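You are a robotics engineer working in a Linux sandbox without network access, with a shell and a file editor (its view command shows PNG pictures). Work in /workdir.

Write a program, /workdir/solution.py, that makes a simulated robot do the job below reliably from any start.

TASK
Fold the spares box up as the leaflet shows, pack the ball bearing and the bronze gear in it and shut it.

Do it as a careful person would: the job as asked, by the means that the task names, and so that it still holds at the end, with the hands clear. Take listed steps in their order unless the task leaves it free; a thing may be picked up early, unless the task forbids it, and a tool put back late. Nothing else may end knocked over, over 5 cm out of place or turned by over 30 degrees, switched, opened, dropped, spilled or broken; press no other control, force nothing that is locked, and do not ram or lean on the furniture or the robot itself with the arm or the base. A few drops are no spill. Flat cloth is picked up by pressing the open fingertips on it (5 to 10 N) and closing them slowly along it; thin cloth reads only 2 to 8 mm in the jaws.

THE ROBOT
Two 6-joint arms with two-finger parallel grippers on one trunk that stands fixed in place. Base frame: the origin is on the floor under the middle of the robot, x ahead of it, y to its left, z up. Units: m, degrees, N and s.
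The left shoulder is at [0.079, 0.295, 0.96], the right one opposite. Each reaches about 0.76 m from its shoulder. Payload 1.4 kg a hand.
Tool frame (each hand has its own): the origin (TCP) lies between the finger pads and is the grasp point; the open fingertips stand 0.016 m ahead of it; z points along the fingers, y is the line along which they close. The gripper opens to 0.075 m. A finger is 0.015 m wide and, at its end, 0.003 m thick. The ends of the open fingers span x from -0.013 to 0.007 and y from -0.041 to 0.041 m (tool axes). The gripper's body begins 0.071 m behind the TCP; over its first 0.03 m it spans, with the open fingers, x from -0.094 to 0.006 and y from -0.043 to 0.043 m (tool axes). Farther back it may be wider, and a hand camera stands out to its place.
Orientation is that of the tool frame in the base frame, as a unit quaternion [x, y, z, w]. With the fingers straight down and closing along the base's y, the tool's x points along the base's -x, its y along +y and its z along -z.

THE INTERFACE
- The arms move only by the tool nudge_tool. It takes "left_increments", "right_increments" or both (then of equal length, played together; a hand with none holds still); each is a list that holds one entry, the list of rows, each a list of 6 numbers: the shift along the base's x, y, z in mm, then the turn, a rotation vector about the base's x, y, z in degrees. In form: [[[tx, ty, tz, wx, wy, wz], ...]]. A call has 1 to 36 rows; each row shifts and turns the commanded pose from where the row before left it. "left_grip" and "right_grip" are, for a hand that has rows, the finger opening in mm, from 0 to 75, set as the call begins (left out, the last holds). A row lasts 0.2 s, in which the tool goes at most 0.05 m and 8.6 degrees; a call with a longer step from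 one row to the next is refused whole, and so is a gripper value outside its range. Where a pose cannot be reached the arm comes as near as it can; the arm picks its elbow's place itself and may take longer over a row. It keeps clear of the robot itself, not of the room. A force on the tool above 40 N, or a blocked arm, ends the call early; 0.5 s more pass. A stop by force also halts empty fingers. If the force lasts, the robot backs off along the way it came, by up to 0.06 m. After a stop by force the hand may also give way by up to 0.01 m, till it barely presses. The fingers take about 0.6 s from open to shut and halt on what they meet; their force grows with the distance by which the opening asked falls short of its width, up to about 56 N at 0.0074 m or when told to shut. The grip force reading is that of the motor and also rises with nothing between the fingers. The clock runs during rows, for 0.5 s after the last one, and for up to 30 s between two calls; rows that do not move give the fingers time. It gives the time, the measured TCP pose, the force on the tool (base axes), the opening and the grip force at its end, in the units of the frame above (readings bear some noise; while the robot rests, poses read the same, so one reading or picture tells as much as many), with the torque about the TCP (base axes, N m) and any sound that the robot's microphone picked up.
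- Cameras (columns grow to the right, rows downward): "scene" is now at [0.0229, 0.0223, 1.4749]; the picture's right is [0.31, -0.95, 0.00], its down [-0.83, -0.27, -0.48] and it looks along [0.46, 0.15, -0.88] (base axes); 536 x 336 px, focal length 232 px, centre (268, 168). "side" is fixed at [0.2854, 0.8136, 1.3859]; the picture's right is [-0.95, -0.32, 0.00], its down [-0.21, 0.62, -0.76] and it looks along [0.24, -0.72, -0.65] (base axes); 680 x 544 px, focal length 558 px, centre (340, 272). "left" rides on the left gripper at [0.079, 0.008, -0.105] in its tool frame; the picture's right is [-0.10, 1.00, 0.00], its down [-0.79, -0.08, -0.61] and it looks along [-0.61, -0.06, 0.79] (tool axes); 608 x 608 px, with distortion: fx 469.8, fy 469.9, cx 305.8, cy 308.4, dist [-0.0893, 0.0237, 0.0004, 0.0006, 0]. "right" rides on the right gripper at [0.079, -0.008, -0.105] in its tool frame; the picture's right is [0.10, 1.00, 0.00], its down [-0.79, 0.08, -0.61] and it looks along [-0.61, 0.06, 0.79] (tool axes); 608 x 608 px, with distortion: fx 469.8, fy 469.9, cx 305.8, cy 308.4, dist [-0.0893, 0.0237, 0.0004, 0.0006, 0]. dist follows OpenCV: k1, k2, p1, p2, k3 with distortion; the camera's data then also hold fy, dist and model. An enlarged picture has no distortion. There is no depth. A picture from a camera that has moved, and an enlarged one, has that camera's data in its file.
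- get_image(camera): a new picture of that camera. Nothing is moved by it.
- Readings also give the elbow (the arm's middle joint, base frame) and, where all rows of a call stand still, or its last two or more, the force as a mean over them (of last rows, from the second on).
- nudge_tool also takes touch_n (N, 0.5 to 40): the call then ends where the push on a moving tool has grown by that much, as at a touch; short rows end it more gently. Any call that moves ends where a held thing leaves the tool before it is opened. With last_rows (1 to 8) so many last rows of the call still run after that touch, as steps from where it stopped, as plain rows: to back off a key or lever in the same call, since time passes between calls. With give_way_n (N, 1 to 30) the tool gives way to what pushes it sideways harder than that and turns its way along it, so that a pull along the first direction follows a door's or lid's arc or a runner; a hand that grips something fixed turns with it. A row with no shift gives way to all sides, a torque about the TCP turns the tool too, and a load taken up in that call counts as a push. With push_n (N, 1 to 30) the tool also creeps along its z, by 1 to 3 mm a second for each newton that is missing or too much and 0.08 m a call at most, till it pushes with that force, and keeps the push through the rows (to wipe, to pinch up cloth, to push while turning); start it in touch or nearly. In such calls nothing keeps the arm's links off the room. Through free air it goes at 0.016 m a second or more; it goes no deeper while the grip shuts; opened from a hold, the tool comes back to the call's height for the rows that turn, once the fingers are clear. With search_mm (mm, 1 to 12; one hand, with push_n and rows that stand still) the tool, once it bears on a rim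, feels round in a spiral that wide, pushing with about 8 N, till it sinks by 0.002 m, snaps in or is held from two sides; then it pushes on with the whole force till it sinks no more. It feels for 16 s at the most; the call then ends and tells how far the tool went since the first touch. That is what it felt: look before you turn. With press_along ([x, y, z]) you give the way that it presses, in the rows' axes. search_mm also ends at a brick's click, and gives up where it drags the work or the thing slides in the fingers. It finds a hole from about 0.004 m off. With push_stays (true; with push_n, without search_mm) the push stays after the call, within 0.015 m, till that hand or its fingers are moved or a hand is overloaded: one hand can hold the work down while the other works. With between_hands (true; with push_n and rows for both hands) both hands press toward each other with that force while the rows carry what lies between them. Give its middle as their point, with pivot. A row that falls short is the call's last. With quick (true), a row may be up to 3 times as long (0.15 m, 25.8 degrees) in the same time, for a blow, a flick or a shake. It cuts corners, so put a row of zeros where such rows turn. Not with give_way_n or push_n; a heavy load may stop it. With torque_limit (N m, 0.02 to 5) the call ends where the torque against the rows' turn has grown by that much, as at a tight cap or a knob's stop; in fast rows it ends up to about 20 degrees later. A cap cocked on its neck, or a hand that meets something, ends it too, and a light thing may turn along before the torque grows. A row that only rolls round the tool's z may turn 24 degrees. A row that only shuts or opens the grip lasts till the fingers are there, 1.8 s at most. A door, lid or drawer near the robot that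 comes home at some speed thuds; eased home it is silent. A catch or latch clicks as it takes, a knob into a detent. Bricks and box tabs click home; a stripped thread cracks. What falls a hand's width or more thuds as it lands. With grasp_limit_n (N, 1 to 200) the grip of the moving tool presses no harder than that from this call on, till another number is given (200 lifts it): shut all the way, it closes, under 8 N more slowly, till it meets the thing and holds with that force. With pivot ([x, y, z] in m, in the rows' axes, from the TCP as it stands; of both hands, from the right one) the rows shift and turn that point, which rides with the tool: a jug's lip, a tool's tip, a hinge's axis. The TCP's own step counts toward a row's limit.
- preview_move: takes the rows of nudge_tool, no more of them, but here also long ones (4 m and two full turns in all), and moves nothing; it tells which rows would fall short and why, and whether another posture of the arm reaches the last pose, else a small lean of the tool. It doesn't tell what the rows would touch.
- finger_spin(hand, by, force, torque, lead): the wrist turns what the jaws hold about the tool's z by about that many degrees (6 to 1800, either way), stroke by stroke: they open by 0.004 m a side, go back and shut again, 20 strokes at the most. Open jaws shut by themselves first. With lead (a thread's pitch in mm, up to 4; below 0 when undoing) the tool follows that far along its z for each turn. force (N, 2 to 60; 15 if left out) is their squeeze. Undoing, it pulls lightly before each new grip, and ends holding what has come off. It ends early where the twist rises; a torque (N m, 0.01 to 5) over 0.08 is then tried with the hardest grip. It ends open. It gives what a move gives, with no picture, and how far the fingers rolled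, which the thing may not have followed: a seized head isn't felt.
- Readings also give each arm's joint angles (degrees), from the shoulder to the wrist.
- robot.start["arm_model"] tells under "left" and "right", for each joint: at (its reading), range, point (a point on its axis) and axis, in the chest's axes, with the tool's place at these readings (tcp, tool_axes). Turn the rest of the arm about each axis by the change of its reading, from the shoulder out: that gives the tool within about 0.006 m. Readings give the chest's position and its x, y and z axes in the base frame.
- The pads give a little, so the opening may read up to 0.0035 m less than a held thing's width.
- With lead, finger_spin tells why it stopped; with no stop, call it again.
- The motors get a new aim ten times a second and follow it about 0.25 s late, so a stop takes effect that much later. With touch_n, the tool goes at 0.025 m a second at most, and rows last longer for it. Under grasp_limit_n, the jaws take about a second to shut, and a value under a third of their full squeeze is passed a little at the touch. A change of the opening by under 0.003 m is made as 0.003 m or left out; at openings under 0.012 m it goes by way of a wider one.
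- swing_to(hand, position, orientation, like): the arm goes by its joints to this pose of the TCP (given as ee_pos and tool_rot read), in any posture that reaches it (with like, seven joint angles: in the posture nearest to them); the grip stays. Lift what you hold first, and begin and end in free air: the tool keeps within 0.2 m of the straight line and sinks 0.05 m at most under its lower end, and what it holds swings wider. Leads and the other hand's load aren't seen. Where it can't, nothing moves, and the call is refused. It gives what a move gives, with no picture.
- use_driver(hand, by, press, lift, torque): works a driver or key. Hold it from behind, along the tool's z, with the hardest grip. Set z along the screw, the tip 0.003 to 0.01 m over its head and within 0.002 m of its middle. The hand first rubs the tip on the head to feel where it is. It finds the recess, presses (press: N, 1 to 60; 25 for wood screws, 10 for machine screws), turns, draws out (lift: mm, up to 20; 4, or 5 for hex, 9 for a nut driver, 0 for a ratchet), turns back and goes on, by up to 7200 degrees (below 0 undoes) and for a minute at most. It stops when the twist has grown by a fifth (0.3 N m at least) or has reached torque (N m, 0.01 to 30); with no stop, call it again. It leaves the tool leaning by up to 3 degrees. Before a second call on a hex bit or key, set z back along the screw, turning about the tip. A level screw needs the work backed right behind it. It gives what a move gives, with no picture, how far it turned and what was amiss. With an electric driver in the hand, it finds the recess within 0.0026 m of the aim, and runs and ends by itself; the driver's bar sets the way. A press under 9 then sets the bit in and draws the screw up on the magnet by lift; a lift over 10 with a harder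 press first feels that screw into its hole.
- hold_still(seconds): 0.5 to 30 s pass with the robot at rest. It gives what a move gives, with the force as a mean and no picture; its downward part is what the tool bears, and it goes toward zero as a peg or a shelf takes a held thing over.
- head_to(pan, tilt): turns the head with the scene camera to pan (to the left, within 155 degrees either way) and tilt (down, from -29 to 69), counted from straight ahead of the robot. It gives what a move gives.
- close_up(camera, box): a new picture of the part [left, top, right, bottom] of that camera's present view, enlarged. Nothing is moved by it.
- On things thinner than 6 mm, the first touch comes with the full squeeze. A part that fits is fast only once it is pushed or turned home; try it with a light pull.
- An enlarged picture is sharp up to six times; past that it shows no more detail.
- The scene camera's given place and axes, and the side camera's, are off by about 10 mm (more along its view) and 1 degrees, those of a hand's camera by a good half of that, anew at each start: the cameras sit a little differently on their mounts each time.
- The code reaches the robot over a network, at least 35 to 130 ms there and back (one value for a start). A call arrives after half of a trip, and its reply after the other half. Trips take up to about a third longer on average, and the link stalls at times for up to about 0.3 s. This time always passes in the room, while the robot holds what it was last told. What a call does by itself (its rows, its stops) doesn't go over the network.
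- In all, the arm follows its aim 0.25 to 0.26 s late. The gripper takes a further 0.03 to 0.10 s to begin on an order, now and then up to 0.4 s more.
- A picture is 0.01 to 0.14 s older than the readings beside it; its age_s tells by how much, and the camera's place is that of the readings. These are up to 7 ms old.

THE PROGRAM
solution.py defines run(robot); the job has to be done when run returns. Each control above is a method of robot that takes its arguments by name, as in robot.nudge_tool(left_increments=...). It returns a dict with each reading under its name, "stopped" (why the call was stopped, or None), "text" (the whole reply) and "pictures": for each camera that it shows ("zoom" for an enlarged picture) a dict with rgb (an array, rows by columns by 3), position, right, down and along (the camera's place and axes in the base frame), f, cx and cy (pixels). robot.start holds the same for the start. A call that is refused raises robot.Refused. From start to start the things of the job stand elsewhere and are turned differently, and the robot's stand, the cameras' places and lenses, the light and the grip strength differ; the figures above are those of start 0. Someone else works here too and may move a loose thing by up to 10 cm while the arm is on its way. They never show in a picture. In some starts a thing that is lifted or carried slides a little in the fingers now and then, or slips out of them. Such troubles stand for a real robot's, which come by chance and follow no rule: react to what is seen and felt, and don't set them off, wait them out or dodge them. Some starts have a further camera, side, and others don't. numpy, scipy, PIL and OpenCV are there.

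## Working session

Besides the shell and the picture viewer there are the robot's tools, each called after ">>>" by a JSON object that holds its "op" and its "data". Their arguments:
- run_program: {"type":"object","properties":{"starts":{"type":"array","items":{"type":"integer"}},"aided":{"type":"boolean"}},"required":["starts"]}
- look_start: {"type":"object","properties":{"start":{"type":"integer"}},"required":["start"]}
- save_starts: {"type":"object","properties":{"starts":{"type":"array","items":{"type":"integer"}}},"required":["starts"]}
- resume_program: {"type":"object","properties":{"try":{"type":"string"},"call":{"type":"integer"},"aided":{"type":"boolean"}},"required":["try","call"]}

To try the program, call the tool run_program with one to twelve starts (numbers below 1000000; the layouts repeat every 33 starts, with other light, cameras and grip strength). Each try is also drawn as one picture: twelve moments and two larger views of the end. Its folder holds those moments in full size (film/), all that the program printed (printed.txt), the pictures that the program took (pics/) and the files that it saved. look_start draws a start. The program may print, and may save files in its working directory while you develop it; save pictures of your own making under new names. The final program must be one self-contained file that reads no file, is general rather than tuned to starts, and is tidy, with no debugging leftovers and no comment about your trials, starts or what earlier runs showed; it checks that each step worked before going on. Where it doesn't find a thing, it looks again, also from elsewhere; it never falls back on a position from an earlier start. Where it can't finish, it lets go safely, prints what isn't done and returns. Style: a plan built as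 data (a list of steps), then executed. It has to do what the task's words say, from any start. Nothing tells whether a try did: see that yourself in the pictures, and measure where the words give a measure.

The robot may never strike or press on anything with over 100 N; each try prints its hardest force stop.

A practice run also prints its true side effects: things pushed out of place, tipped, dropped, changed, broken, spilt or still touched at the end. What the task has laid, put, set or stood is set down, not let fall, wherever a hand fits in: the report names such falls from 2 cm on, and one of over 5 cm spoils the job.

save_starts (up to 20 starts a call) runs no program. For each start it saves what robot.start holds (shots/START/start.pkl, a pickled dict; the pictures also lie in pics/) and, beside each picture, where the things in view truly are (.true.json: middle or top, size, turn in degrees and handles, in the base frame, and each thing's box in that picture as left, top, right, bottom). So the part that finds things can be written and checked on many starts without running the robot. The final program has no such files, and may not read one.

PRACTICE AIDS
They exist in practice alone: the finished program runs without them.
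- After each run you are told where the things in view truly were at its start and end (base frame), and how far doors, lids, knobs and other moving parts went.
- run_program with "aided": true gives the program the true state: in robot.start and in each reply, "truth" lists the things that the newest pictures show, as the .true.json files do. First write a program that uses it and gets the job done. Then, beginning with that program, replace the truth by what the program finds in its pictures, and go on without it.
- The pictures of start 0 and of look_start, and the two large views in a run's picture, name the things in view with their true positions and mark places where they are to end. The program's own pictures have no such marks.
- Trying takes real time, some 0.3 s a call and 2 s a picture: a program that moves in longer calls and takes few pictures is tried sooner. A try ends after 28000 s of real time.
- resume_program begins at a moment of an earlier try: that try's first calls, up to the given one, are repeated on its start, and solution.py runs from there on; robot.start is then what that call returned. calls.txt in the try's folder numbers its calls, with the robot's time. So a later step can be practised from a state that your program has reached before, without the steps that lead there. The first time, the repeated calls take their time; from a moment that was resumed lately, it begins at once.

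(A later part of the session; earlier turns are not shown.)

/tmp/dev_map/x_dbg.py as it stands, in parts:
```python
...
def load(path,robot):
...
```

```bash
cd /workdir; sed -n 371,730p dev/g_ops.py
```

```text
        self.park(side)

    # ---- folding a panel over

    def folds(self, side, name, top):
        """Ways to push a panel whose edge is off the table over to this angle, and to let it come back."""
        R, s, start = HOLDS, self.middle(name), self.box.angles[name]
        bite = min(span(name) * sind(start) - 1, 16)
        angles = [start, *np.linspace(start + 16, top, 2 + int((top - start) / 22)), 0.75 * top, SPRING * top - 15]
        boxes = [self.box.folded({name: angle}) for angle in angles]
        first, overhang = pushing(boxes[0], name, name, bite, s, R)
        ways = [(first[0] + 6 * self.box.crease(name)[1][:, 0], R)]
        for box, angle in zip(boxes[1:], angles[1:]):
            moment = 0.85 * bending(name, start, angle)
            thrust = moment / span(name) / np.tan(np.radians(np.clip(angle + 12 - overhang, 20, 90)))
            ways.append(pushing(box, name, name, np.interp(angle, (55, 95), (bite, 13)), s, R, moment, thrust[:, None])[0])
        ways = [backed(ways[0])] + ways[:-2] + [way[:2] for way in ways[-2:]] + [backed(ways[-1], 60, 3)]
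        return self.ways(side, ways, 0, boxes[:1] + boxes + [self.box.folded({name: SPRING * top})], carried(name),
                         merit=np.minimum(np.minimum(start + 8 - overhang, 3 * (bite - 3)) / 12, 1.3 - leaning(R) / 80))

    def plan_fold(self, name, top):
        parent, crease, out, _ = PANELS[name]
        depth = 130 if "side" in name else 122
        along = vec(-out[1], out[0])
        spots = [crease + (self.middle(name) + s) * along - far * vec(*out) for s in (0, 25, -25) for far in (depth, depth - 14)]
        boxes = [self.box, self.box.folded({name: 90})]
        return self.pair(lambda side: self.holds(side, spots, boxes, 17), lambda side: self.folds(side, name, top))

    def fold(self, name, top, dwell=25):
        def raised():
            return span(name) * sind(min(self.box.angles[name], 90)) > 10.5

        if not raised():
            self.pinch(name, raised)
        score, side, path, _, hold = self.plan_fold(name, top)
        log('fold', name, side, '%.2f' % score, desc(path[1:2]), desc(hold))
        rig = self.rig
        self.press(other(side), hold)
        self.enter(side, path[0], 0)
        rig.go(side, path[1], within=1.5)
        self.spy('before', side, cam=side)
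        for way in path[2:-3]:
            rig.follow(side, [way], speed=30, most=4)
            self.spy('push', side, cam=side)
        p, R, load = path[-4]
        origin, axes = self.box.crease(name)
        inward, force = self.box.folded({name: top}).panel(name)[1][:, 2], load
        for _ in range(5 * (dwell > 1)):
            behind = (p - rig.arms[side].pose()[0]) @ inward
            if behind > 1:
                force = force + push(min(0.3 * behind, 2) * inward)
                rig.follow(side, [(p, R, force)], most=5)
                self.spy('more %.1f %.1f' % (behind, norm(force[:3])), side, cam=side)
        rig.go(side, (p, R, 0.6 * force))
        rig.note(rig.robot.hold_still(seconds=dwell))
        self.spy('dwelt', side, cam=side)
        rig.arms[side].trim = np.zeros(6)
        rig.go(side, *path[-3:])
        self.park(side)
        self.lift(other(side), hold)

    def carries(self, side, name, centre, yaw):
        """Ways to grip a standing wall and slide the box by it to another place."""
        r, s, flip, slant = grid((extent(name)[0] * 0.45,), (0, 25, -25), (1, -1), np.arange(-32, 33, 8))
        boxes = self.between(centre, yaw)
        ways = [clamping(box, name, r, s, slant, flip) for box in boxes]
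        ways = [backed(ways[0]), ways[0]] + [(*way, push(-2 * EZ)) for way in ways[1:]] + [backed(ways[-1])]
        return self.ways(side, ways, [40] + [3] * len(boxes) + [30], boxes[:1] + boxes + boxes[-1:], carried(name),
                         merit=1.25 - np.abs(s) / 200 - np.abs(slant) / 120, keep=1)

    def carry(self, names, centre, yaw):
        score, side, path, _ = max((self.alone(lambda side: self.carries(side, name, vec(*centre), yaw)) for name in names),
                                   key=lambda choice: choice[0])
        log('carry', side, '%.2f' % score)
        self.enter(side, path[0], 40)
        self.rig.go(side, path[1], within=1.5)
        self.rig.grip(side, 0, grasp_limit_n=200)
        self.rig.go(side, *path[2:-1], speed=70)
        self.rig.grip(side, 30)
        self.rig.go(side, path[-1])
        self.park(side)

    # ---- pushing panels over

    def ear_sweeps(self, side, name, top):
        """Ways to push an ear round with the shut fingers, so low down at first that its wall stays as it is."""
        wall, start = PANELS[name][0], self.box.angles[name]
        angles = [start - 14, *np.linspace(start + 16, top, 6), 0.8 * top, SPRING * top - 14]
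        boxes = [self.box.folded({name: angle, wall: self.box.angles[wall] + 14 * min(cosd(angle), 0)}) for angle in angles]
        ways, merit, length = [], [1.3 - leaning(HOLDS) / 100], extent(name)[0]
        above = [(55 * box.panel(wall)[1][:, 0]) for box in (boxes[0], boxes[-1])]
        for box, angle in zip(boxes, angles):
            origin, axes = box.panel(name)
            up = np.sign(axes[2, 1])
            r, h, n = np.moveaxis(FINGER_SKIN @ (inverse(HOLDS) @ axes).astype(np.float32), -1, 0)
            r, h = r + length - 11, h * up + 10
            lead = n - 2 * np.max([r - length, h - 43, 0.9 * (h - 33) + 0.45 * (r - length), 0 * r], 0)
            weight = np.exp(lead - lead.max(1, keepdims=True))
            r, h = [(part * weight).sum(1) / weight.sum(1) for part in (r, h)]
            p = origin + vecs(length - 11, -13 * up, -CARD / 2 - lead.max(1)) @ axes.T
            p += np.maximum(8 - p[:, 2:] - lowest_corner(HOLDS)[:, 2:], 0) * up * axes[:, 1]
            ways.append((p, HOLDS, push(85 / r[:, None] * axes[:, 2] * (0 < len(ways) < 7))))
            merit += [(r - 22) / 10, (0.85 - h / r * cosd(max(angle, 0))) / 0.3]
        return self.ways(side, [(ways[0][0] + above[0], HOLDS)] + ways + [(ways[-1][0] + above[1], HOLDS)], 0,
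                         [self.box] * 2 + boxes[1:] + [self.box.folded({name: SPRING * top})], [name] + carried("front wall"),
                         merit=np.min(merit, 0))

    def fold_ear(self, name, top):
        y = np.sign(PANELS[name][1][1])
        spots = [(x, -y * far) for x in (0, 40, -40) for far in (40, 100)]
        score, side, path, _, hold = self.pair(lambda side: self.holds(side, spots, [self.box]), lambda side: self.ear_sweeps(side, name, top))
        log('ear', name, side, '%.2f' % score, desc(path[1:2]), desc(hold))
        rig = self.rig
        self.press(other(side), hold)
        self.enter(side, path[0], 0)
        rig.settle(side, within=2.5)
        rig.go(side, path[1], within=2)
        for way in path[2:-3]:
            rig.follow(side, [way], most=3)
            self.spy('push', side, cam=side)
        rig.note(rig.robot.hold_still(seconds=15))
        rig.arms[side].trim = np.zeros(6)
        rig.go(side, *path[-3:])
        self.park(side)
        self.lift(other(side), hold)

    def front_hands(self):
        """Places along the front crease, and hands that close across it, by how far they lean outward."""
        s, heading, slant = grid((0, 10, -10), (90, -90), np.arange(-12, 13, 6))
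        axes = self.box.crease("front wall")[1]
        return (s, lambda lean: axes @ rot(vecs(0, lean, 0)) @ rot(vecs(slant, 0, 0)) @ rot_z(heading) @ down(0),
                1.25 - np.abs(slant) / 40 - np.abs(s) / 100)

    def front_box(self, wall, top, inner):
        return self.box.folded({"front wall": wall, "wall top": top, "inner wall": inner})

    def roll_stages(self):
        """The stages of ROLL that are still ahead."""
        wall, top, inner = [self.box.angles[name] for name in carried("front wall")]
        return [(angles[0], max(angles[1], top + min(angles[1], 14)), max(angles[2], inner + 1.4 * min(angles[2], 14)), *rest)
                for angles, *rest in ROLL if angles[0] > wall + 6]

    def front_rolls(self, side):
        """Ways to push the front wall up, turn the inner wall over the ears and shut the jaws on both."""
        s, hand, merit = self.front_hands()
        origin, axes = self.box.crease("front wall")
        stages = self.roll_stages()
        boxes = [self.box]
        overlap = min(14, self.box.at("inner wall", 0, -170, 0)[2] - 2)
        ways = [(pushing(self.box, "inner wall", "front wall", overlap, s, hand(22))[0][0] + 7 * axes[:, 0], hand(22))]
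        for *angles, overlap, gap, lean, force in stages:
            boxes.append(self.front_box(*angles))
            way = pushing(boxes[-1], "inner wall", "front wall", overlap, s, hand(lean), gap=gap)[0]
            ways.append((*way[:2], push(force[0] * axes[:, 0] + force[1] * EZ)))
        boxes.append(self.front_box(90, 90, 90))
        ways.append((origin + vecs(-3.3, s, 13) @ axes.T, hand(0), push(-3 * axes[:, 0] - 2 * EZ)))
        gaps = [0, 0] + [stage[4] for stage in stages] + [10, 34]
        return self.ways(side, [backed(ways[0])] + ways + [backed(ways[-1])], gaps, boxes[:1] + boxes + boxes[-1:],
                         carried("front wall") + FRONT_EARS, merit=merit)

    def roll_front(self):
        spots = [(x, y) for x in (0, 30, -30) for y in (30, 50)]
        score, side, path, _, hold = self.pair(lambda side: self.holds(side, spots, [self.box], lean=20), self.front_rolls)
        log('roll', side, '%.2f' % score, desc(path[1:2]), desc(hold))
        rig, arm, (p, R, _) = self.rig, self.rig.arms[side], path[1]
        self.press(other(side), hold)
        self.enter(side, path[0], 0)
        rig.go(side, (p + 5 * EZ, R), within=2)
        rig.go(side, path[1], within=1.5)
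        rig.go(side, (p - 10 * self.box.crease("front wall")[1][:, 0], R, push(-2 * self.box.crease("front wall")[1][:, 0])), speed=20)
        self.spy('under', side, cam=side)
        for way, gap in zip(path[2:-1], [stage[4] for stage in self.roll_stages()] + [14]):
            with suppress(Slipped):
                rig.follow(side, [way], grip=gap, most=3 if gap else 1, speed=40)
            self.spy('g%d' % gap, side, cam=side)
        rig.grip(side, 0, grasp_limit_n=200)
        self.spy('shut', side, cam=side)
        arm.trim = np.zeros(6)
        rig.grip(side, 30)
        rig.go(side, arm.pose())
        self.spy('open', side, cam=side)
        rig.go(side, path[-1])
        self.park(side)
        self.lift(other(side), hold)

    def seat(self, x):
        score, side, path, _ = self.alone(lambda side: self.holds(side, [(x, -71.5)], [self.box], 20, 49.5, carried("front wall") + FRONT_EARS))
        log('seat', side, '%.2f' % score, desc(path[1:2]))
        self.press(side, path)
        self.spy('pressed', side, cam=side)
        self.rig.note(self.rig.robot.hold_still(seconds=3))
        log(self.rig.reply['text'])
        self.lift(side, path)

    def lid_lifts(self, side, top):
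        """Ways to raise the back wall by the lid's flap. The flap is bent back a little, which keeps the lid straight."""
        r, s, flip, slant = grid((17,), (0, 22, -22), (1, -1), np.arange(-32, 33, 8))
        flap, start = self.box.angles["lid flap"], self.box.angles["back wall"]
        walls = [*np.linspace(start, top, 5), 0.7 * top, 0.45 * top]
        bends = [0, 7, 14, 20, 24, 12, 0]
        boxes = [self.box.folded({"back wall": wall, "lid": self.box.angles["lid"] + bend / 5, "lid flap": flap - bend})
                 for wall, bend in zip(walls, bends)]
        ways = [(*clamping(box, "lid flap", r, s, slant, flip), push(min(bend / 10, 1.5) * box.panel("lid")[1][:, 2]))
                for box, bend in zip(boxes, bends)]
        return self.ways(side, [backed(ways[0])] + ways + [backed(ways[-1], 60, 0)], [40] + [3] * len(boxes) + [30],
                         boxes[:1] + boxes + boxes[-1:], ["lid flap"], merit=1.25 - np.abs(s) / 200 - np.abs(slant) / 120)

    def plan_lift(self, top):
        spots = [(x, y) for x in (0, 30, -30) for y in (-10, -30)]
        return self.pair(lambda side: self.holds(side, spots, [self.box]), lambda side: self.lid_lifts(side, top))

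    def lift_lid(self):
        for top in (84, 74, 64, 54):
            score, side, path, _, hold = self.plan_lift(top)
            if score > 0.6:
                break
        log('lift lid', top, side, '%.2f' % score, desc(path[1:2]), desc(path[5:6]), desc(hold))
        rig = self.rig
        self.press(other(side), hold)
        self.enter(side, path[0], 40)
        rig.go(side, path[1], within=1.5)
        rig.grip(side, 0, grasp_limit_n=200)
        for way in path[2:-3]:
            rig.go(side, way, speed=70)
            self.spy('lift', side)
        rig.note(rig.robot.hold_still(seconds=12))
        rig.go(side, *path[-3:-1], speed=90)
        rig.grip(side, 30)
        rig.go(side, path[-1])
        self.park(side)
        self.lift(other(side), hold)

    def lid_stages(self):
        """The stages of SHUTTING that are still ahead."""
        return [stage for stage in SHUTTING if stage[0] > min(self.box.angles["back wall"] + 8, 89)]

    def lid_sweeps(self, side):
        """Ways to push the back wall upright and the lid over with the shut fingers, and then to stand them behind the box."""
        s, twist, slant, apart, low, high = grid((0, 25, -25), np.arange(-180, 180, 15), (-24, -12, 0, 12, 24), (11, 22, 35), (34, 44), (56, 68, 80))
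        wall, lid = self.box.angles["back wall"], self.box.angles["lid"]
        first = wall, lid, np.interp(wall + lid, (30, 70), (122, 60))
        stages = [(wall, max(lid, min(first[1] + 10, 64)), r) for wall, lid, r in self.lid_stages()]
        axes = self.box.crease("back wall")[1]
        hand = rot(vecs(slant, 0, 0)) @ rot_z(twist) @ down(0)
        ways, boxes, merit = [], [], [1.3 - np.abs(s) / 150 - np.abs(slant) / 120]
        for k, (wall, lid, r) in enumerate([first] + stages):
            boxes.append(self.box.folded({"back wall": wall, "lid": lid}))
            R = axes @ rot(vecs(0, 90 - np.clip(wall + lid - apart, low + max(45 - wall - lid, 0), high), 0)) @ hand
            p, contact, reach = touching(boxes[-1], "lid", r, s, R)
            inward = boxes[-1].panel("lid")[1][:, 2]
            force = 230 / (reach + 45 * (lid < 20)) * (k > 0)
            ways.append((p - 12 * inward * (k == 0), R, push(force[:, None] * inward, contact)))
            merit.append((25 + 99 * (wall + lid < 60) + r - reach) / 15)
        post = touching(boxes[-1], "back wall", 0, s, R)[0]
        post -= (post[:, 2:] + lowest_corner(R)[:, 2:]) * EZ + axes[:, 0]
        ways += [(p - 12 * inward, R), (post + 14 * axes[:, 0] + 68 * EZ, R), (post + 9 * axes[:, 0] + 3 * EZ, R),
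                 (post, R, push(-14 * EZ, lowest_corner(R)))]
        return self.ways(side, [backed(ways[0], 190 - first[2], 0)] + ways + [(post + 25 * axes[:, 0] + 70 * EZ, R)], 0,
                         boxes[:1] + boxes + boxes[-1:] * 5, carried("back wall") + BACK_EARS, merit=np.min(merit, 0))

    def tucks(self, side):
        """Ways to stand the open jaws against the front wall, and then to hold the lid down with the inner finger
        while the outer one pushes the flap in."""
        s, twist, slant, lean = grid((0, 18, -18), (80, 90, 100, -80, -90, -100), np.arange(-24, 25, 8), (12, 16, 20))
        axes = self.box.crease("front wall")[1]
        R = axes @ rot(vecs(0, lean, 0)) @ rot(vecs(slant, 0, 0)) @ rot_z(twist) @ down(0)
        across = R[..., 1] * np.sign(R[..., 1] @ axes[:, 0])[:, None] * (TUCK_GAP + 1)
        inner = lowest_corner(R) - across / 2
        ways = [(self.box.at("base", 0, y, z) + np.outer(s, axes[:, 1]) - inner, R) for y, z in ((-90, 33), (-82, 33), (-112, 50), (-108, 138))]
        boxes = [self.box.folded({"back wall": 90.5, "lid": lid}) for lid in (45, 64, 64, 64)]
        rest = self.box.angles["lid flap"]
        for lid, flap, rise, downward, inward in ((64, 0, 20, 0, 0), (67, 0, 0, 1, 0), (67, 86, 0, 1, 2), (67, 108, 0, 1, 4.5),
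                                                  (80, 107, 0, 3, 4.5), (80, 0, 3, 0, 0), (90, 0, 0, 6, 0)):
            boxes.append(self.box.folded({"back wall": 90.5, "lid": lid, "lid flap": max(flap, rest, 90 * (lid > 70))}))
            origin, frame = boxes[-1].panel("lid")
            r = span("lid") + 1.5 - across @ frame[:, 0] + (across @ frame[:, 2] - 1.5) * cosd(flap) / sind(flap) if flap else 128
            ways.append((origin + vecs(r, -s, -CARD / 2 - rise) @ frame.T - inner, R,
                         push(downward * frame[:, 2], inner) + push(-inward * frame[:, 0], inner + across)))
        return self.ways(side, [backed(ways[0])] + ways + [backed(ways[-1])], TUCK_GAP, [self.box] + boxes + boxes[-1:],
                         carried("front wall") + FRONT_EARS + ["lid", "lid flap"],
                         merit=1.3 - np.abs(s) / 100 - np.abs(slant) / 80 - np.abs(cosd(twist)) - np.abs(lean - 16) / 80)

    def plan_shut(self):
        return self.pair(self.tucks, self.lid_sweeps)

    def shut(self):
        score, side, path, _, tuck = self.plan_shut()
        log('shut', side, '%.2f' % score, desc(path[1:2]), desc(path[-2:-1]), desc(tuck))
        rig, helper, arm = self.rig, other(side), self.rig.arms[other(side)]
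        *sweep, off, above, behind, post, away = path
        over, landed, half, tucked, lowered, loosed, home, clear = tuck[5:]
        self.enter(helper, tuck[0], TUCK_GAP)
        rig.go(helper, tuck[1], within=2)
        rig.go(helper, tuck[2], speed=20)
        self.enter(side, sweep[0], 0)
        rig.go(side, sweep[1], within=2.5)
        for way in sweep[2:] + sweep[-1:]:
            rig.follow(side, [way], most=2, speed=60)
            self.spy('push', side, helper)
        rig.go(helper, *tuck[3:5], over, within=1.5)
        self.spy('over', side, helper)
        rig.follow(helper, [landed] * 2, most=2, speed=30)
        self.spy('landed', side, helper)
        rig.arms[side].trim = np.zeros(6)
        rig.go(side, off, above, behind, within=1.5)
        rig.go(side, (post[0] + 2 * EZ, post[1]), post, speed=15)
        self.spy('post', side, helper)
        for way in (half, tucked, tucked, tucked):
            rig.follow(helper, [way], most=4, speed=30)
            self.spy('tuck', side, helper)
        for way in [lowered] * 3:
            rig.follow(helper, [way], most=4, speed=30)
            self.spy('down', side, helper)
        arm.trim = np.zeros(6)
        rig.follow(helper, [loosed] * 2, most=2, speed=30)
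        self.spy('loosed', side, helper)
        rig.follow(helper, [home] * 2, most=3, speed=30)
        self.spy('home', side, helper)
        rig.go(side, post[:2], behind, away)
        self.park(side)
        rig.note(rig.robot.hold_still(seconds=25))
        arm.trim = np.zeros(6)
        rig.go(helper, home[:2], (home[0] + 8 * EZ, home[1]), clear, speed=60)
        self.park(helper)

    # ---- moving the loose things

    def takes(self, side, name, places):
        """Ways to grip a thing from above and to set it down, level as it was, on one of these places."""
        width, height = THINGS[name]
        heading, lean, place, turn = grid(np.arange(-180, 180, 15), np.arange(-40, 41, 10), range(len(places)), np.arange(-60, 61, 20))
        R0 = rot_z(heading) @ rot(vecs(0, lean, 0)) @ down(0)
        R1 = rot_z(turn) @ R0
        ends = [(foot - (R @ PAD) * [1, 1, 0] + (2.5 - lowest_corner(R)[:, 2:]) * EZ, R)
                for R, foot in ((R0, self.things[name]), (R1, np.array(places)[place.astype(int)]))]
        high = [(ends[k][0] + (62 - z) * EZ, ends[k][1]) for k, z in enumerate((self.things[name][2], places[0][2]))]
        ways = [high[0], ends[0], high[0], high[1], ends[1], high[1]]
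        return self.ways(side, ways, [75, 75, width, width, width + 9, width + 9], [self.box] * 6, [name],
                         merit=1.3 - np.abs(lean) / 70 - np.abs(turn) / 300 - place / 30, keep=20)

    def move_thing(self, name, places):
        score, side, path, _ = self.alone(lambda side: self.takes(side, name, places))
        log('take', name, side, '%.2f' % score, desc(path[1:2]), desc(path[4:5]))
        rig, arm = self.rig, self.rig.arms[side]
        self.enter(side, path[0], 75)
        rig.go(side, (path[1][0] + 24 * EZ, path[1][1]), within=2)
        rig.go(side, path[1], within=1.5)
        rig.grip(side, 0, rows=6, grasp_limit_n=200)
        self.spy('gripped', side)
        weight = push(3 * EZ)
        rig.go(side, (*path[2][:2], weight), within=3)
        rig.go(side, (*path[3][:2], weight), within=2)
        p, R = path[4][:2]
        rig.go(side, (p + 8 * EZ, R, weight), within=2)
        rig.go(side, (p, R, weight), (p, R, push(-3 * EZ)), speed=20)
        self.spy('set', side)
        rig.grip(side, THINGS[name][0] + 9)
        rig.go(side, (p + 20 * EZ, R), path[5])
        self.park(side)
```

```bash
cd /workdir; cat dev/x_dbg.py dev/k1.py dev/e4.py off.py; cat dev/h14.py
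```

```text
import pickle, copy, os, time
T0=time.time()
np.set_printoptions(precision=1, suppress=True, linewidth=200)
LOG=open('log.txt','w')
def log(*a): print(*a,file=LOG,flush=True)
LOC={'spares box':(0,0),'spares box lid':(0,193.2),'spares box inner wall':(0,-150.8),'spares box front wall':(0,-99.1),'spares box back wall':(0,99.2),'spares box lid flap':(0,282.5),'spares box left side':(-99.2,0),'spares box right side':(99.2,0),'spares box wall top':(0,-125.1),'spares box left back ear':(-99,98.7),'spares box right back ear':(99,98.7),'spares box left front ear':(-99,-101.7),'spares box right front ear':(99,-101.7),'spares box left lid wing':(-89,196.2),'spares box right lid wing':(89,196.2)}
def truth_flat(truth):
    T={t['name']:t for t in truth}
    A=np.array([complex(*LOC[k]) for k in LOC if k in T]); B=np.array([complex(*T[k]['centre'][:2]) for k in LOC if k in T])*1000
    yaw=np.angle(((B-B.mean())*np.conj(A-A.mean())).sum()); c=B.mean()-A.mean()*np.exp(1j*yaw)
    return vec(c.real,c.imag,0),np.degrees(yaw)
SHORT={'right side':'RS','left side':'LS','right back ear':'RBE','left back ear':'LBE','right front ear':'RFE','left front ear':'LFE','front wall':'FW','wall top':'TOP','inner wall':'IW','back wall':'BW','lid':'LID','lid flap':'FLAP','right lid wing':'RW','left lid wing':'LW'}
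class Spy:
    """wraps robot: counts calls, keeps truth"""
    def __init__(s,robot,n=0): s.r=robot; s.start=robot.start; s.n=n; s.T={}; s.take(robot.start)
    def take(s,r):
        s.fresh=set()
        for t in r.get('truth') or []: s.T[t['name']]=t; s.fresh.add(t['name'])
        if 'clock' in r: s.clock=r['clock']
        for l in r['text'].split('\n'):
            if any(w in l.lower() for w in('sound','heard','click','thud','microph')): log('   ##',l)
    def __getattr__(s,name):
        def f(**kw):
            r=getattr(s.r,name)(**kw); s.n+=1; s.take(r)
            if r.get('stopped'): log('   ## STOPPED',r['stopped'])
            return r
        return f
    def state(s):
        o=[]
        b=s.T.get('spares box')
        if b: o.append('box %s %s%s%s'%(to_world(b['centre']).round().astype(int).tolist(),b['yaw'],' tilt %s'%b['tilt'] if b['tilt'] else '','' if 'spares box' in s.fresh else '?'))
        for k,v in SHORT.items():
            t=s.T.get('spares box '+k)
            if t and abs(t['now'])>0.5: o.append('%s %.0f%s'%(v,t['now'],'' if 'spares box '+k in s.fresh else '?'))
        return ' '.join(o)
def say(rig,tag,*sides,frame=None):
    o=[]
    for h in sides:
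        a=rig.arms[h]; p,R=a.pose(); e=p-a.goal[0] if a.goal else p*0
        if frame is not None: p=frame[1].T@(p-frame[0]); e=frame[1].T@e
        o.append('%s p%s e%s F%s g%.1f'%(h[0].upper(),p,e,a.force,a.gap))
    log('%3d %5.1f'%(rig.robot.n,rig.robot.clock),tag,*o,rig.robot.state())
def shot(rig,name,P=None,half=150,cam='side'):
    if P is None: p=rig.robot.get_image(camera=cam)['pictures'][cam]
    else:
        v=rig.side if cam=='side' else rig.scene
        u,w=v.project(P); H,W=v.rgb.shape[:2]; hw=half*v.f[0]/((P-v.p)@v.R[:,2]); hh=hw*H/W
        u=np.clip(u,hw,W-hw); w=np.clip(w,hh,H-hh)
        p=rig.robot.close_up(camera=cam,box=[int(u-hw),int(w-hh),int(u+hw),int(w+hh)])['pictures']['zoom']
    cv2.imwrite(name+'.png',np.asarray(p['rgb'])[:,:,::-1]); return p
def save(obj,rig,name):
    r=rig.robot; rig.robot=None
    def strip(o): return o
    import io
    class P(pickle.Pickler):
        def reducer_override(s,o):
            if type(o).__name__ in CLASSES and not isinstance(o,type): return (list,(),None,iter(['@',type(o).__name__,o.__dict__]))
            return NotImplemented
    with open(name+'.pkl','wb') as f: P(f).dump((obj,r.n,r.T))
    rig.robot=r; log('== saved',name,'at call',r.n)
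CLASSES=('Arm','View','Rig','Box','Job')
def load(path,robot):
    obj,n,T=pickle.load(open(path,'rb')); memo={}
    def fix(o):
        if isinstance(o,list) and len(o)==3 and isinstance(o[0],str) and o[0]=='@':
            if id(o) not in memo:
                c=globals()[o[1]]; x=c.__new__(c); memo[id(o)]=x; x.__dict__.update(fix(o[2]))
            return memo[id(o)]
        if isinstance(o,dict): return {k:fix(v) for k,v in o.items()}
        if isinstance(o,list): return [fix(v) for v in o]
        if isinstance(o,tuple): return tuple(fix(v) for v in o)
        return o
    spy=Spy(robot,n); spy.T={**T,**spy.T}
    return fix(obj),spy
def truth_box(spy,old=None):
    """Box from the newest truth"""
    T=spy.T; ang={k:T['spares box '+k]['now'] for k in PANELS if 'spares box '+k in T}
    b=Box((0,0),0,ang); A=[];B=[]
    for k in PANELS:
        n='spares box'+('' if k=='base' else ' '+k)
        if n in spy.fresh:
            x,y=LOC[n]; p=b.at(k,x,y,1.5); A.append(complex(*p[:2])); B.append(complex(*T[n]['centre'][:2])*1000)
    A=np.array(A);B=np.array(B)
    if len(A)<4: return old
    yaw=np.angle(((B-B.mean())*np.conj(A-A.mean())).sum()); c=B.mean()-A.mean()*np.exp(1j*yaw)
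    return Box((c.real,c.imag),np.degrees(yaw),ang)
class Lab:
    def __init__(s,robot,path):
        s.rig,s.robot=load('/workdir/runs/'+path+'.pkl',robot); s.rig.robot=s.robot; s.k=0
        for a in s.rig.arms.values():
            if a.goal and len(a.goal[2])==3: a.goal=(*a.goal[:2],push(a.goal[2]))
            a.spins=cross(np.eye(3), a.axes[:, None])
            if not hasattr(a,'exact'): a.exact=True
            if not hasattr(a,'trim'): a.trim=np.zeros(6)
            if not hasattr(a,'give'): a.give=np.zeros(6)
            if a.tips_seen: a.tips_seen[0].rgb=a.tips_seen[0].smooth=None
        s.box=getattr(s.rig,'box',None) or Box(s.rig.c,s.rig.yaw)
    def B(s,*p): return s.box.at('base',*p)
    def D(s,*p): return rot_z(s.box.yaw)@vec(*p)
    def look(s,tag,*h,cam='side',at=(0,0,30),half=190,update=False):
        if cam in('side','scene'): shot(s.rig,'h%02d'%s.k,s.B(*at),half,cam)
        else: cv2.imwrite('h%02d.png'%s.k,np.asarray(s.robot.get_image(camera=cam)['pictures'][cam]['rgb'])[:,:,::-1])
        if cam not in('side','scene'): s.robot.get_image(camera='side')
        say(s.rig,'h%02d '%s.k+tag,*h,frame=(s.box.centre,rot_z(s.box.yaw))); s.k+=1
        if update: s.box=truth_box(s.robot,s.box)
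    def save(s,name): s.rig.box=s.box; save(s.rig,s.rig,name)
    def resync(s,n):
        """use an older pickle at a later call: put the commands at known places"""
        s.robot.n=n; r=s.robot.hold_still(seconds=0.5); s.rig.note(r)
        for h,a in s.rig.arms.items():
            p=np.array(r[h+'_ee_pos'])+[0,0,0.005]; r2=s.robot.swing_to(hand=h,position=p.tolist(),orientation=list(r[h+'_tool_rot'])); s.rig.note(r2)
            R=Rotation.from_quat(r[h+'_tool_rot']).as_matrix()
            a.command=a.invert(a.chain,to_world(p)+R@TIP,R)[0]; a.wanted=a.q.copy(); a.offset=a.command-a.q; a.goal=None
        s.robot.get_image(camera='side'); s.box=truth_box(s.robot,s.box)
def tipforce(arm):
    """force at the tips from joint deflection, assuming a point contact"""
    p,R,axes,points=arm.chain(arm.q); J=cross(axes,p-points); w=1/(STIFFNESS*arm.friction(arm.q))
    return np.linalg.lstsq(J*w[:,None],(arm.command-arm.q-arm.sag)*STIFFNESS*w,rcond=None)[0]
def desc(path):
    p,R=path[len(path)//2][:2]; z=-R[:,2]
    return 'hd%4.0f lean%3.0f az%4.0f'%(np.degrees(np.arctan2(-R[1,0],-R[0,0])),leaning(R),np.degrees(np.arctan2(z[1],z[0])))
def lab(robot,path):
    L=Lab(robot,path); H=Hands(L.rig,L.box); H.spy=L.look
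    def see(tag):
        pic=shot(L.rig,'s%04d'%L.robot.n,L.B(0,60,20),270,'scene'); f=set(L.robot.fresh); n=L.robot.n-1
        for cam in ('side','left','right'):
            if sum('spares box '+k in f for k in SHORT)<14 and (cam=='side' or len(f)<8) and cam in L.robot.start.get('pictures',{cam:0})|{'side':0,'left':0,'right':0}: L.robot.get_image(camera=cam); f|=L.robot.fresh
        L.robot.fresh=f; L.box=H.box=truth_box(L.robot,L.box); log(L.robot.n,'%.0f'%L.robot.clock,'w%.0f'%(time.time()-T0),tag,L.robot.state())
        pickle.dump(({k:v for k,v in pic.items() if k!='rgb'},L.box.centre,L.box.yaw,L.box.angles,L.robot.T),open('s%04d.pkl'%n,'wb'))
        for n in THINGS:
            t=L.robot.T[n]; H.things[n]=to_world(t['centre'])-THINGS[n][1]/2*EZ
    H.see=see
    return L,H,see
DEBUG=0
def why(H,side,path,gaps,boxes,touched):
    """per-stage marks of one path"""
    arm=H.rig.arms[side]; gaps=np.broadcast_to(gaps,len(path))
    for k,((p,R,l),gap,box) in enumerate(zip(path,gaps,boxes)):
        q=arm.solve(p[None],R[None]); P,RR,ax,pts=arm.true_chain(q); balls=arm.balls(P,RR,ax,pts); f=finger_points(gap)
        o=['q',q[0].round(),'table %.0f(%d)'%((balls[0,:,2]-RADII).min(),(balls[0,:,2]-RADII).argmin()),'room %.0f(%d)'%((H.room(balls)[0]-RADII).min(),(H.room(balls)[0]-RADII).argmin()),'fin %.0f'%(P[:,2]+(RR[:,2]@f[f[:,2]<-20].T).min(1))[0]]
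        for points in H.obstacles(box,touched if 0<k<len(path)-1 else ()):
            if len(points):
                a,b=hand_distances(P,RR,gap,points); r=cKDTree(points).query(balls[0,10:])[0]-RADII[10:]
                o.append('| f%.0f b%.0f r%.0f(%d)'%(a[0],b[0],r.min(),r.argmin()+10))
        print('  ',k,*o)
def explain(H,fn,n=1):
    old=H.ways
    def ways(side,w,gaps,boxes,touched,**o):
        r=old(side,w,gaps,boxes,touched,**o); print(side,len(r.score),r.score[:3],r.marks[:1]*1.0)
        if not len(r.score):
            P,R,l=stacked(w); m=np.broadcast_to(o.get('merit',1),len(P)); arm=H.rig.arms[side]; mg=arm.margin(arm.solve(P,R)).min(1)
            i=np.argmax(np.minimum(m,(mg-4)/14)); print('merit',m[i],m.max(),'margin',mg[i],desc(list(zip(P[i],R[i],l[i])))); why(H,side,list(zip(P[i],R[i],l[i])),gaps,boxes,touched)
        for i in range(min(n,len(r.score))): print(desc(r.path(i))); why(H,side,r.path(i),gaps,boxes,touched)
        return r
    H.ways=ways
    try: return fn()
    finally: del H.ways
DEBUG=0
def run(robot):
    robot=Spy(robot); rig=Rig(robot); H=Hands(rig,None); out={'start':{k:v for k,v in robot.start.items()}}
    rig.travel({h:rig.arms[h].solve(*PARKED[h]) for h in HANDS})
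    r=robot.head_to(pan=0,tilt=60); log(r['text'][:1500]); log(list(r.get('pictures',{})))
    def take(tag,r):
        p=list(r['pictures'].values())[0]; out[tag]=p; log(tag,p['rgb'].shape,p['f'],p['cx'],p['cy'],p['position'],p['along']); return View(p)
    v=take('scene',robot.get_image(camera='scene'))
    c,yaw=truth_flat(robot.start['truth']); out['truth']=c,yaw,dict(robot.T)
    def zoom(tag,P,margin,aspect=True):
        uv=v.project(P); lo,hi=uv.min(0)-margin,uv.max(0)+margin
        lo=np.maximum(lo,0); hi=np.minimum(hi,v.rgb.shape[1::-1]); log(lo,hi)
        take(tag,robot.close_up(camera='scene',box=[int(lo[0]),int(lo[1]),int(hi[0]),int(hi[1])]))
    P,W=outline_points(); P=c+P@rot_z(yaw).T
    zoom('blank',P,6)
    zoom('right',np.array([[230,80,0],[230,-480,0],[700,80,0],[700,-480,0.]]),0)
    for n in THINGS: zoom(n,to_world(robot.T[n]['centre'])[None],25)
    a=rig.arms['right']
    for n in THINGS:
        p=to_world(robot.T[n]['centre'])*[1,1,0]+70*EZ
        try:
            rig.travel({'right':a.solve(p,down(0,(-12,0,0)))}); r=robot.get_image(camera='right'); take('hand '+n,r)
        except Failed as e: log(e)
    r=robot.get_image(camera='scene'); out['truth2']=dict(robot.T)
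    pickle.dump(out,open('data.pkl','wb'))
def run(robot):
    robot=Spy(robot); rig=Rig(robot); rig.side=View(robot.start['pictures']['side'])
    c,yaw=truth_flat(robot.start['truth']); Rb=rot_z(yaw); P,W=outline_points(); P=c+P@Rb.T; W=W@Rb.T
    rig.c,rig.yaw=c,yaw
    home={'left':vec(300,380,170),'right':vec(280,-340,170)}
    rig.move({h:[(home[h],down(0))] for h in HANDS}); rig.settle(*HANDS,within=3)
    for h in HANDS:
        a=rig.arms[h]; views=[]; s=-1 if h=='left' else 1
        for dx,dy,z,hd,lean in [(0,0,110,20,(-10,-10,0)),(-20,40,70,60,(-10,-15,0)),(10,-70,80,-10,(-15,0,0)),(-60,0,60,90,(0,-15,0)),(30,0,60,90,(-20,-20,0)),(-40,-30,60,-30,(0,0,0)),(-40,0,50,30,(0,-10,0))]:
            n0=robot.n
            rig.go(h,(vec(c[0]+dx,c[1]+dy*s,z),down(hd*s,vec(lean[0],lean[1]*s,0)))); e0=a.pose()[0]-a.goal[0]
            rig.settle(h); e1=a.pose()[0]-a.goal[0]
            v=rig.hand_view(h); p0=v.p+v.R@(a.mount()[1].T@-a.mount()[0]); views.append(v); ok=rig.sight(h,v,P,W)
            log(h,robot.n-n0-1,e0,e1,ok,'surprise',v.p+v.R@(a.mount()[1].T@-a.mount()[0])-p0)
            if len(views)==3: log('tips',rig.sight_fingertips(h,views))
            a.calibrate(); a.goal=None
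        log(np.array2string(a.error,precision=2)); log(a.sag*10)
        rig.go(h,(home[h],down(0)),within=3)
    save(rig,rig,'cal')
"""offline: load a saved rig for IK checks"""
import sys,os
os.chdir('/tmp')
src=''.join(open('/workdir/'+f).read() for f in open('/workdir/env.sh').read().split('"')[1].split())
exec(src)
class Dummy:
    start={'text':''}
def rig_of(path):
    return load('/workdir/runs/'+path+'.pkl',Dummy())[0]
def desc(path):
    p,R,_=path[len(path)//2]; z=-R[:,2]
    return 'hd%4.0f lean%3.0f az%4.0f'%(np.degrees(np.arctan2(-R[1,0],-R[0,0])),leaning(R),np.degrees(np.arctan2(z[1],z[0])))
DEBUG=1
def steps(L,H,see,plan):
    import traceback
    quiet=lambda *a,**k: None
    for tag,fn,loud,done in plan:
        H.spy=L.look if loud else quiet
        for k in range(2):
            try: fn()
            except Exception as e:
                log('FAILED',traceback.format_exc()[-300:]); L.look('f','left','right'); H.withdraw()
            see(tag)
            if done is None or done(): break
        else: return
        if tag[0]=='*': L.save(tag[1:]); L.look('p')
def run(robot):
    log('wall',time.strftime('%X'))
    L,H,see=lab(robot,'079_start6/packed')
    H.withdraw(); see('start'); A=lambda n: H.box.angles[n]
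    steps(L,H,see,[
      ('*packed',lambda: H.move_thing('bronze gear',[H.box.at('base',-30,2,3)]),0,None),
      ('*shut',H.shut,1,lambda: A('lid')>80)])
    L.robot.hold_still(seconds=30); see('end')
    log('wall',time.strftime('%X'))
```

```bash
cd /workdir; tail -8 runs/082_start0/log.txt | cut -c1-250; cat > /tmp/v0.py <<'E'
import pickle,cv2,numpy as np
ims=[]
for s in (0,2,3,5,8,9,13,19):
    d=pickle.load(open(f'/workdir/runs/082_start{s}/data.pkl','rb'))
    print(s,{k:(v['rgb'].shape[:2],round(v['f'])) for k,v in d.items() if isinstance(v,dict) and 'rgb' in v})
    ims.append(np.asarray(d['scene']['rgb'])[:,:,::-1])
ims=[cv2.resize(i,(536,336)) for i in ims]
cv2.imwrite('/tmp/m.png',np.vstack([np.hstack(ims[i:i+2]) for i in range(0,8,2)]))
E
python3 /tmp/v0.py
```

```text
[243. 117.] [418.6 228.6]
right (336, 536, 3) 701.5 80.3 154.4 [0.  0.  1.5] [ 0.5  0.  -0.9]
[291.8 135. ] [341.8 185. ]
ball bearing (336, 536, 3) 1557.3 -54.6 228.5 [0.  0.  1.5] [ 0.5  0.  -0.9]
[269.2 107.4] [319.2 157.4]
bronze gear (336, 536, 3) 1557.3 93.3 409.9 [0.  0.  1.5] [ 0.5  0.  -0.9]
hand ball bearing (608, 608, 3) 469.8 305.8 308.4 [ 0.4 -0.2  0.9] [ 0.8  0.1 -0.7]
hand bronze gear (608, 608, 3) 469.8 305.8 308.4 [ 0.5 -0.1  0.9] [ 0.7  0.1 -0.7]
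0 {'scene': ((336, 536), 232), 'blank': ((336, 536), 881), 'right': ((336, 536), 702), 'ball bearing': ((336, 536), 1557), 'bronze gear': ((336, 536), 1557), 'hand ball bearing': ((608, 608), 470), 'hand bronze gear': ((608, 608), 470)}
2 {'scene': ((336, 536), 247), 'blank': ((336, 536), 807), 'right': ((336, 536), 693), 'ball bearing': ((336, 536), 1662), 'bronze gear': ((336, 536), 1662), 'hand ball bearing': ((608, 608), 470), 'hand bronze gear': ((608, 608), 470)}
3 {'scene': ((336, 536), 274), 'blank': ((336, 536), 871), 'right': ((336, 536), 699), 'ball bearing': ((336, 536), 1845), 'bronze gear': ((336, 536), 1845), 'hand ball bearing': ((608, 608), 470), 'hand bronze gear': ((608, 608), 470)}
5 {'scene': ((336, 536), 240), 'blank': ((336, 536), 800), 'right': ((336, 536), 696), 'ball bearing': ((336, 536), 1615), 'bronze gear': ((336, 536), 1615), 'hand ball bearing': ((608, 608), 470), 'hand bronze gear': ((608, 608), 470)}
8 {'scene': ((336, 536), 263), 'blank': ((336, 536), 830), 'right': ((336, 536), 697), 'ball bearing': ((336, 536), 1770), 'bronze gear': ((336, 536), 1770), 'hand ball bearing': ((608, 608), 470), 'hand bronze gear': ((608, 608), 470)}
9 {'scene': ((336, 536), 266), 'blank': ((336, 536), 878), 'right': ((336, 536), 694), 'ball bearing': ((336, 536), 1791), 'bronze gear': ((336, 536), 1791), 'hand ball bearing': ((608, 608), 470), 'hand bronze gear': ((608, 608), 470)}
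13 {'scene': ((336, 536), 203), 'blank': ((336, 536), 862), 'right': ((336, 536), 695), 'ball bearing': ((336, 536), 1362), 'bronze gear': ((336, 536), 1362), 'hand ball bearing': ((608, 608), 470), 'hand bronze gear': ((608, 608), 470)}
19 {'scene': ((336, 536), 201), 'blank': ((336, 536), 821), 'right': ((336, 536), 695), 'ball bearing': ((336, 536), 1349), 'bronze gear': ((336, 536), 1349), 'hand ball bearing': ((608, 608), 470), 'hand bronze gear': ((608, 608), 470)}
```

View /tmp/m.png

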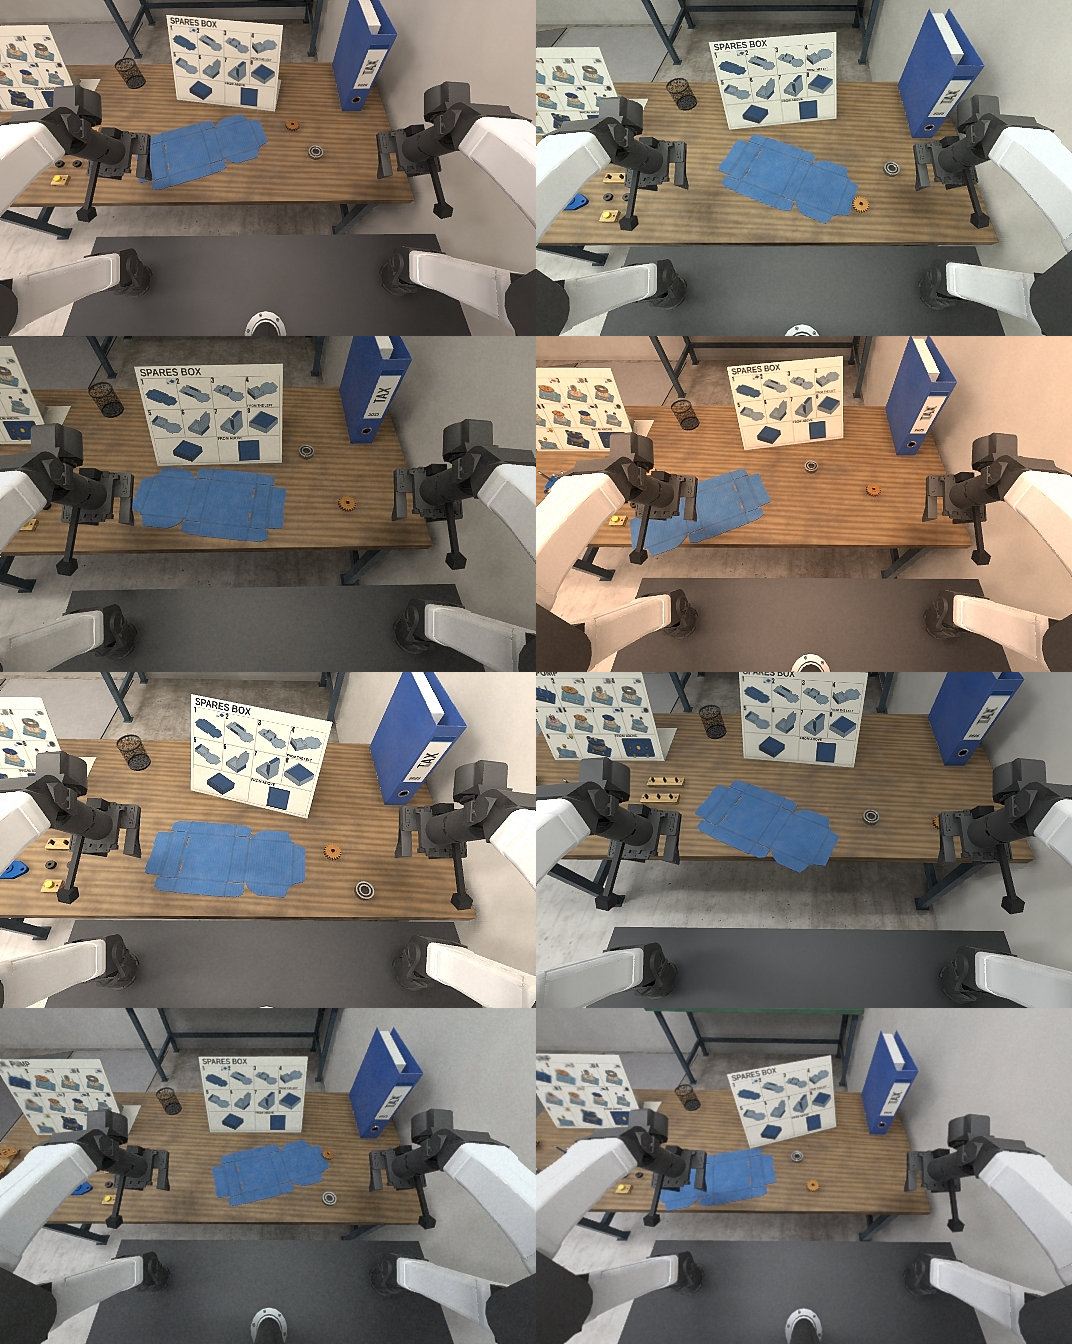

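```bash
cd /workdir; cat > /tmp/v1.py <<'E'
import pickle,glob,numpy as np
S={'right side':'RS','left side':'LS','right back ear':'RBE','left back ear':'LBE','right front ear':'RFE','left front ear':'LFE','front wall':'FW','wall top':'TOP','inner wall':'IW','back wall':'BW','lid':'LID','lid flap':'FLAP','right lid wing':'RW','left lid wing':'LW'}
fs=sorted(glob.glob('/workdir/runs/*/s[0-9]*.pkl')); print(len(fs))
for f in fs:
    cam,c,yaw,ang,T=pickle.load(open(f,'rb'))
    print(f[14:-4],np.round(c[:2]).astype(int),round(yaw),' '.join('%s%d'%(S[k],v) for k,v in ang.items() if k in S and abs(v)>2 and k in('back wall','lid','lid flap','right lid wing','left lid wing')))
E
python3 /tmp/v1.py | awk 'NR%4==1'; ls runs/06[5-9]_start6 runs/07[0-4]_start6 | head -40 | tr '\n' ' '
```

```text
57
075_start6/s0950 [ 494 -166] 30 FLAP22
075_start6/s1056 [ 494 -166] 30 FLAP103 LW10
077_start6/s1060 [ 495 -166] 30 FLAP103 LW57
077_start6/s1148 [424 -43] -10 FLAP103 RW90 LW91
077_start6/s1228 [425 -42] -11 BW10 LID21 FLAP97 RW90 LW90
078_start6/s1280 [425 -42] -10 BW26 LID37 FLAP97 RW90 LW91
079_start6/s0938 [ 493 -165] 30 LW12
079_start6/s1036 [ 491 -165] 30 RW28 LW93
079_start6/s1116 [ 492 -166] 29 FLAP13 RW97 LW93
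079_start6/s1189 [ 492 -167] 28 FLAP17 RW97 LW93
079_start6/s1283 [422 -41] -10 BW33 FLAP62 RW97 LW93
079_start6/s1379 [416 -92] -9 BW87 LID92 FLAP87 RW97 LW93
080_start6/s1432 [426 -41] -11 BW52 LID59 FLAP-15 RW96 LW93
081_start6/s1400 [421 -39] -9 BW87 LID94 FLAP84 RW97 LW93
runs/065_start6: calls.txt film film.png h00.png h01.png h02.png h03.png h04.png h05.png h06.png h07.png h08.png h09.png h10.png h11.png h12.png h13.png h14.png h15.png h16.png h17.png h18.png h19.png log.txt pics printed.txt sides.pkl solution.py  runs/066_start6: calls.txt film film.png h00.png h01.png h02.png h03.png h04.png h05.png 
```

```bash
cd /workdir/runs; python3 - <<'E'
import cv2,numpy as np
fs=['075_start6/s0950','079_start6/s1036','079_start6/s1283','079_start6/s1379']
ims=[cv2.resize(cv2.imread(f+'.png')[20:316,100:460],None,fx=2,fy=2,interpolation=cv2.INTER_CUBIC) for f in fs]
cv2.imwrite('/tmp/m.png',np.vstack([np.hstack(ims[:2]),np.hstack(ims[2:])]))
E
```

```text
(no output)
```

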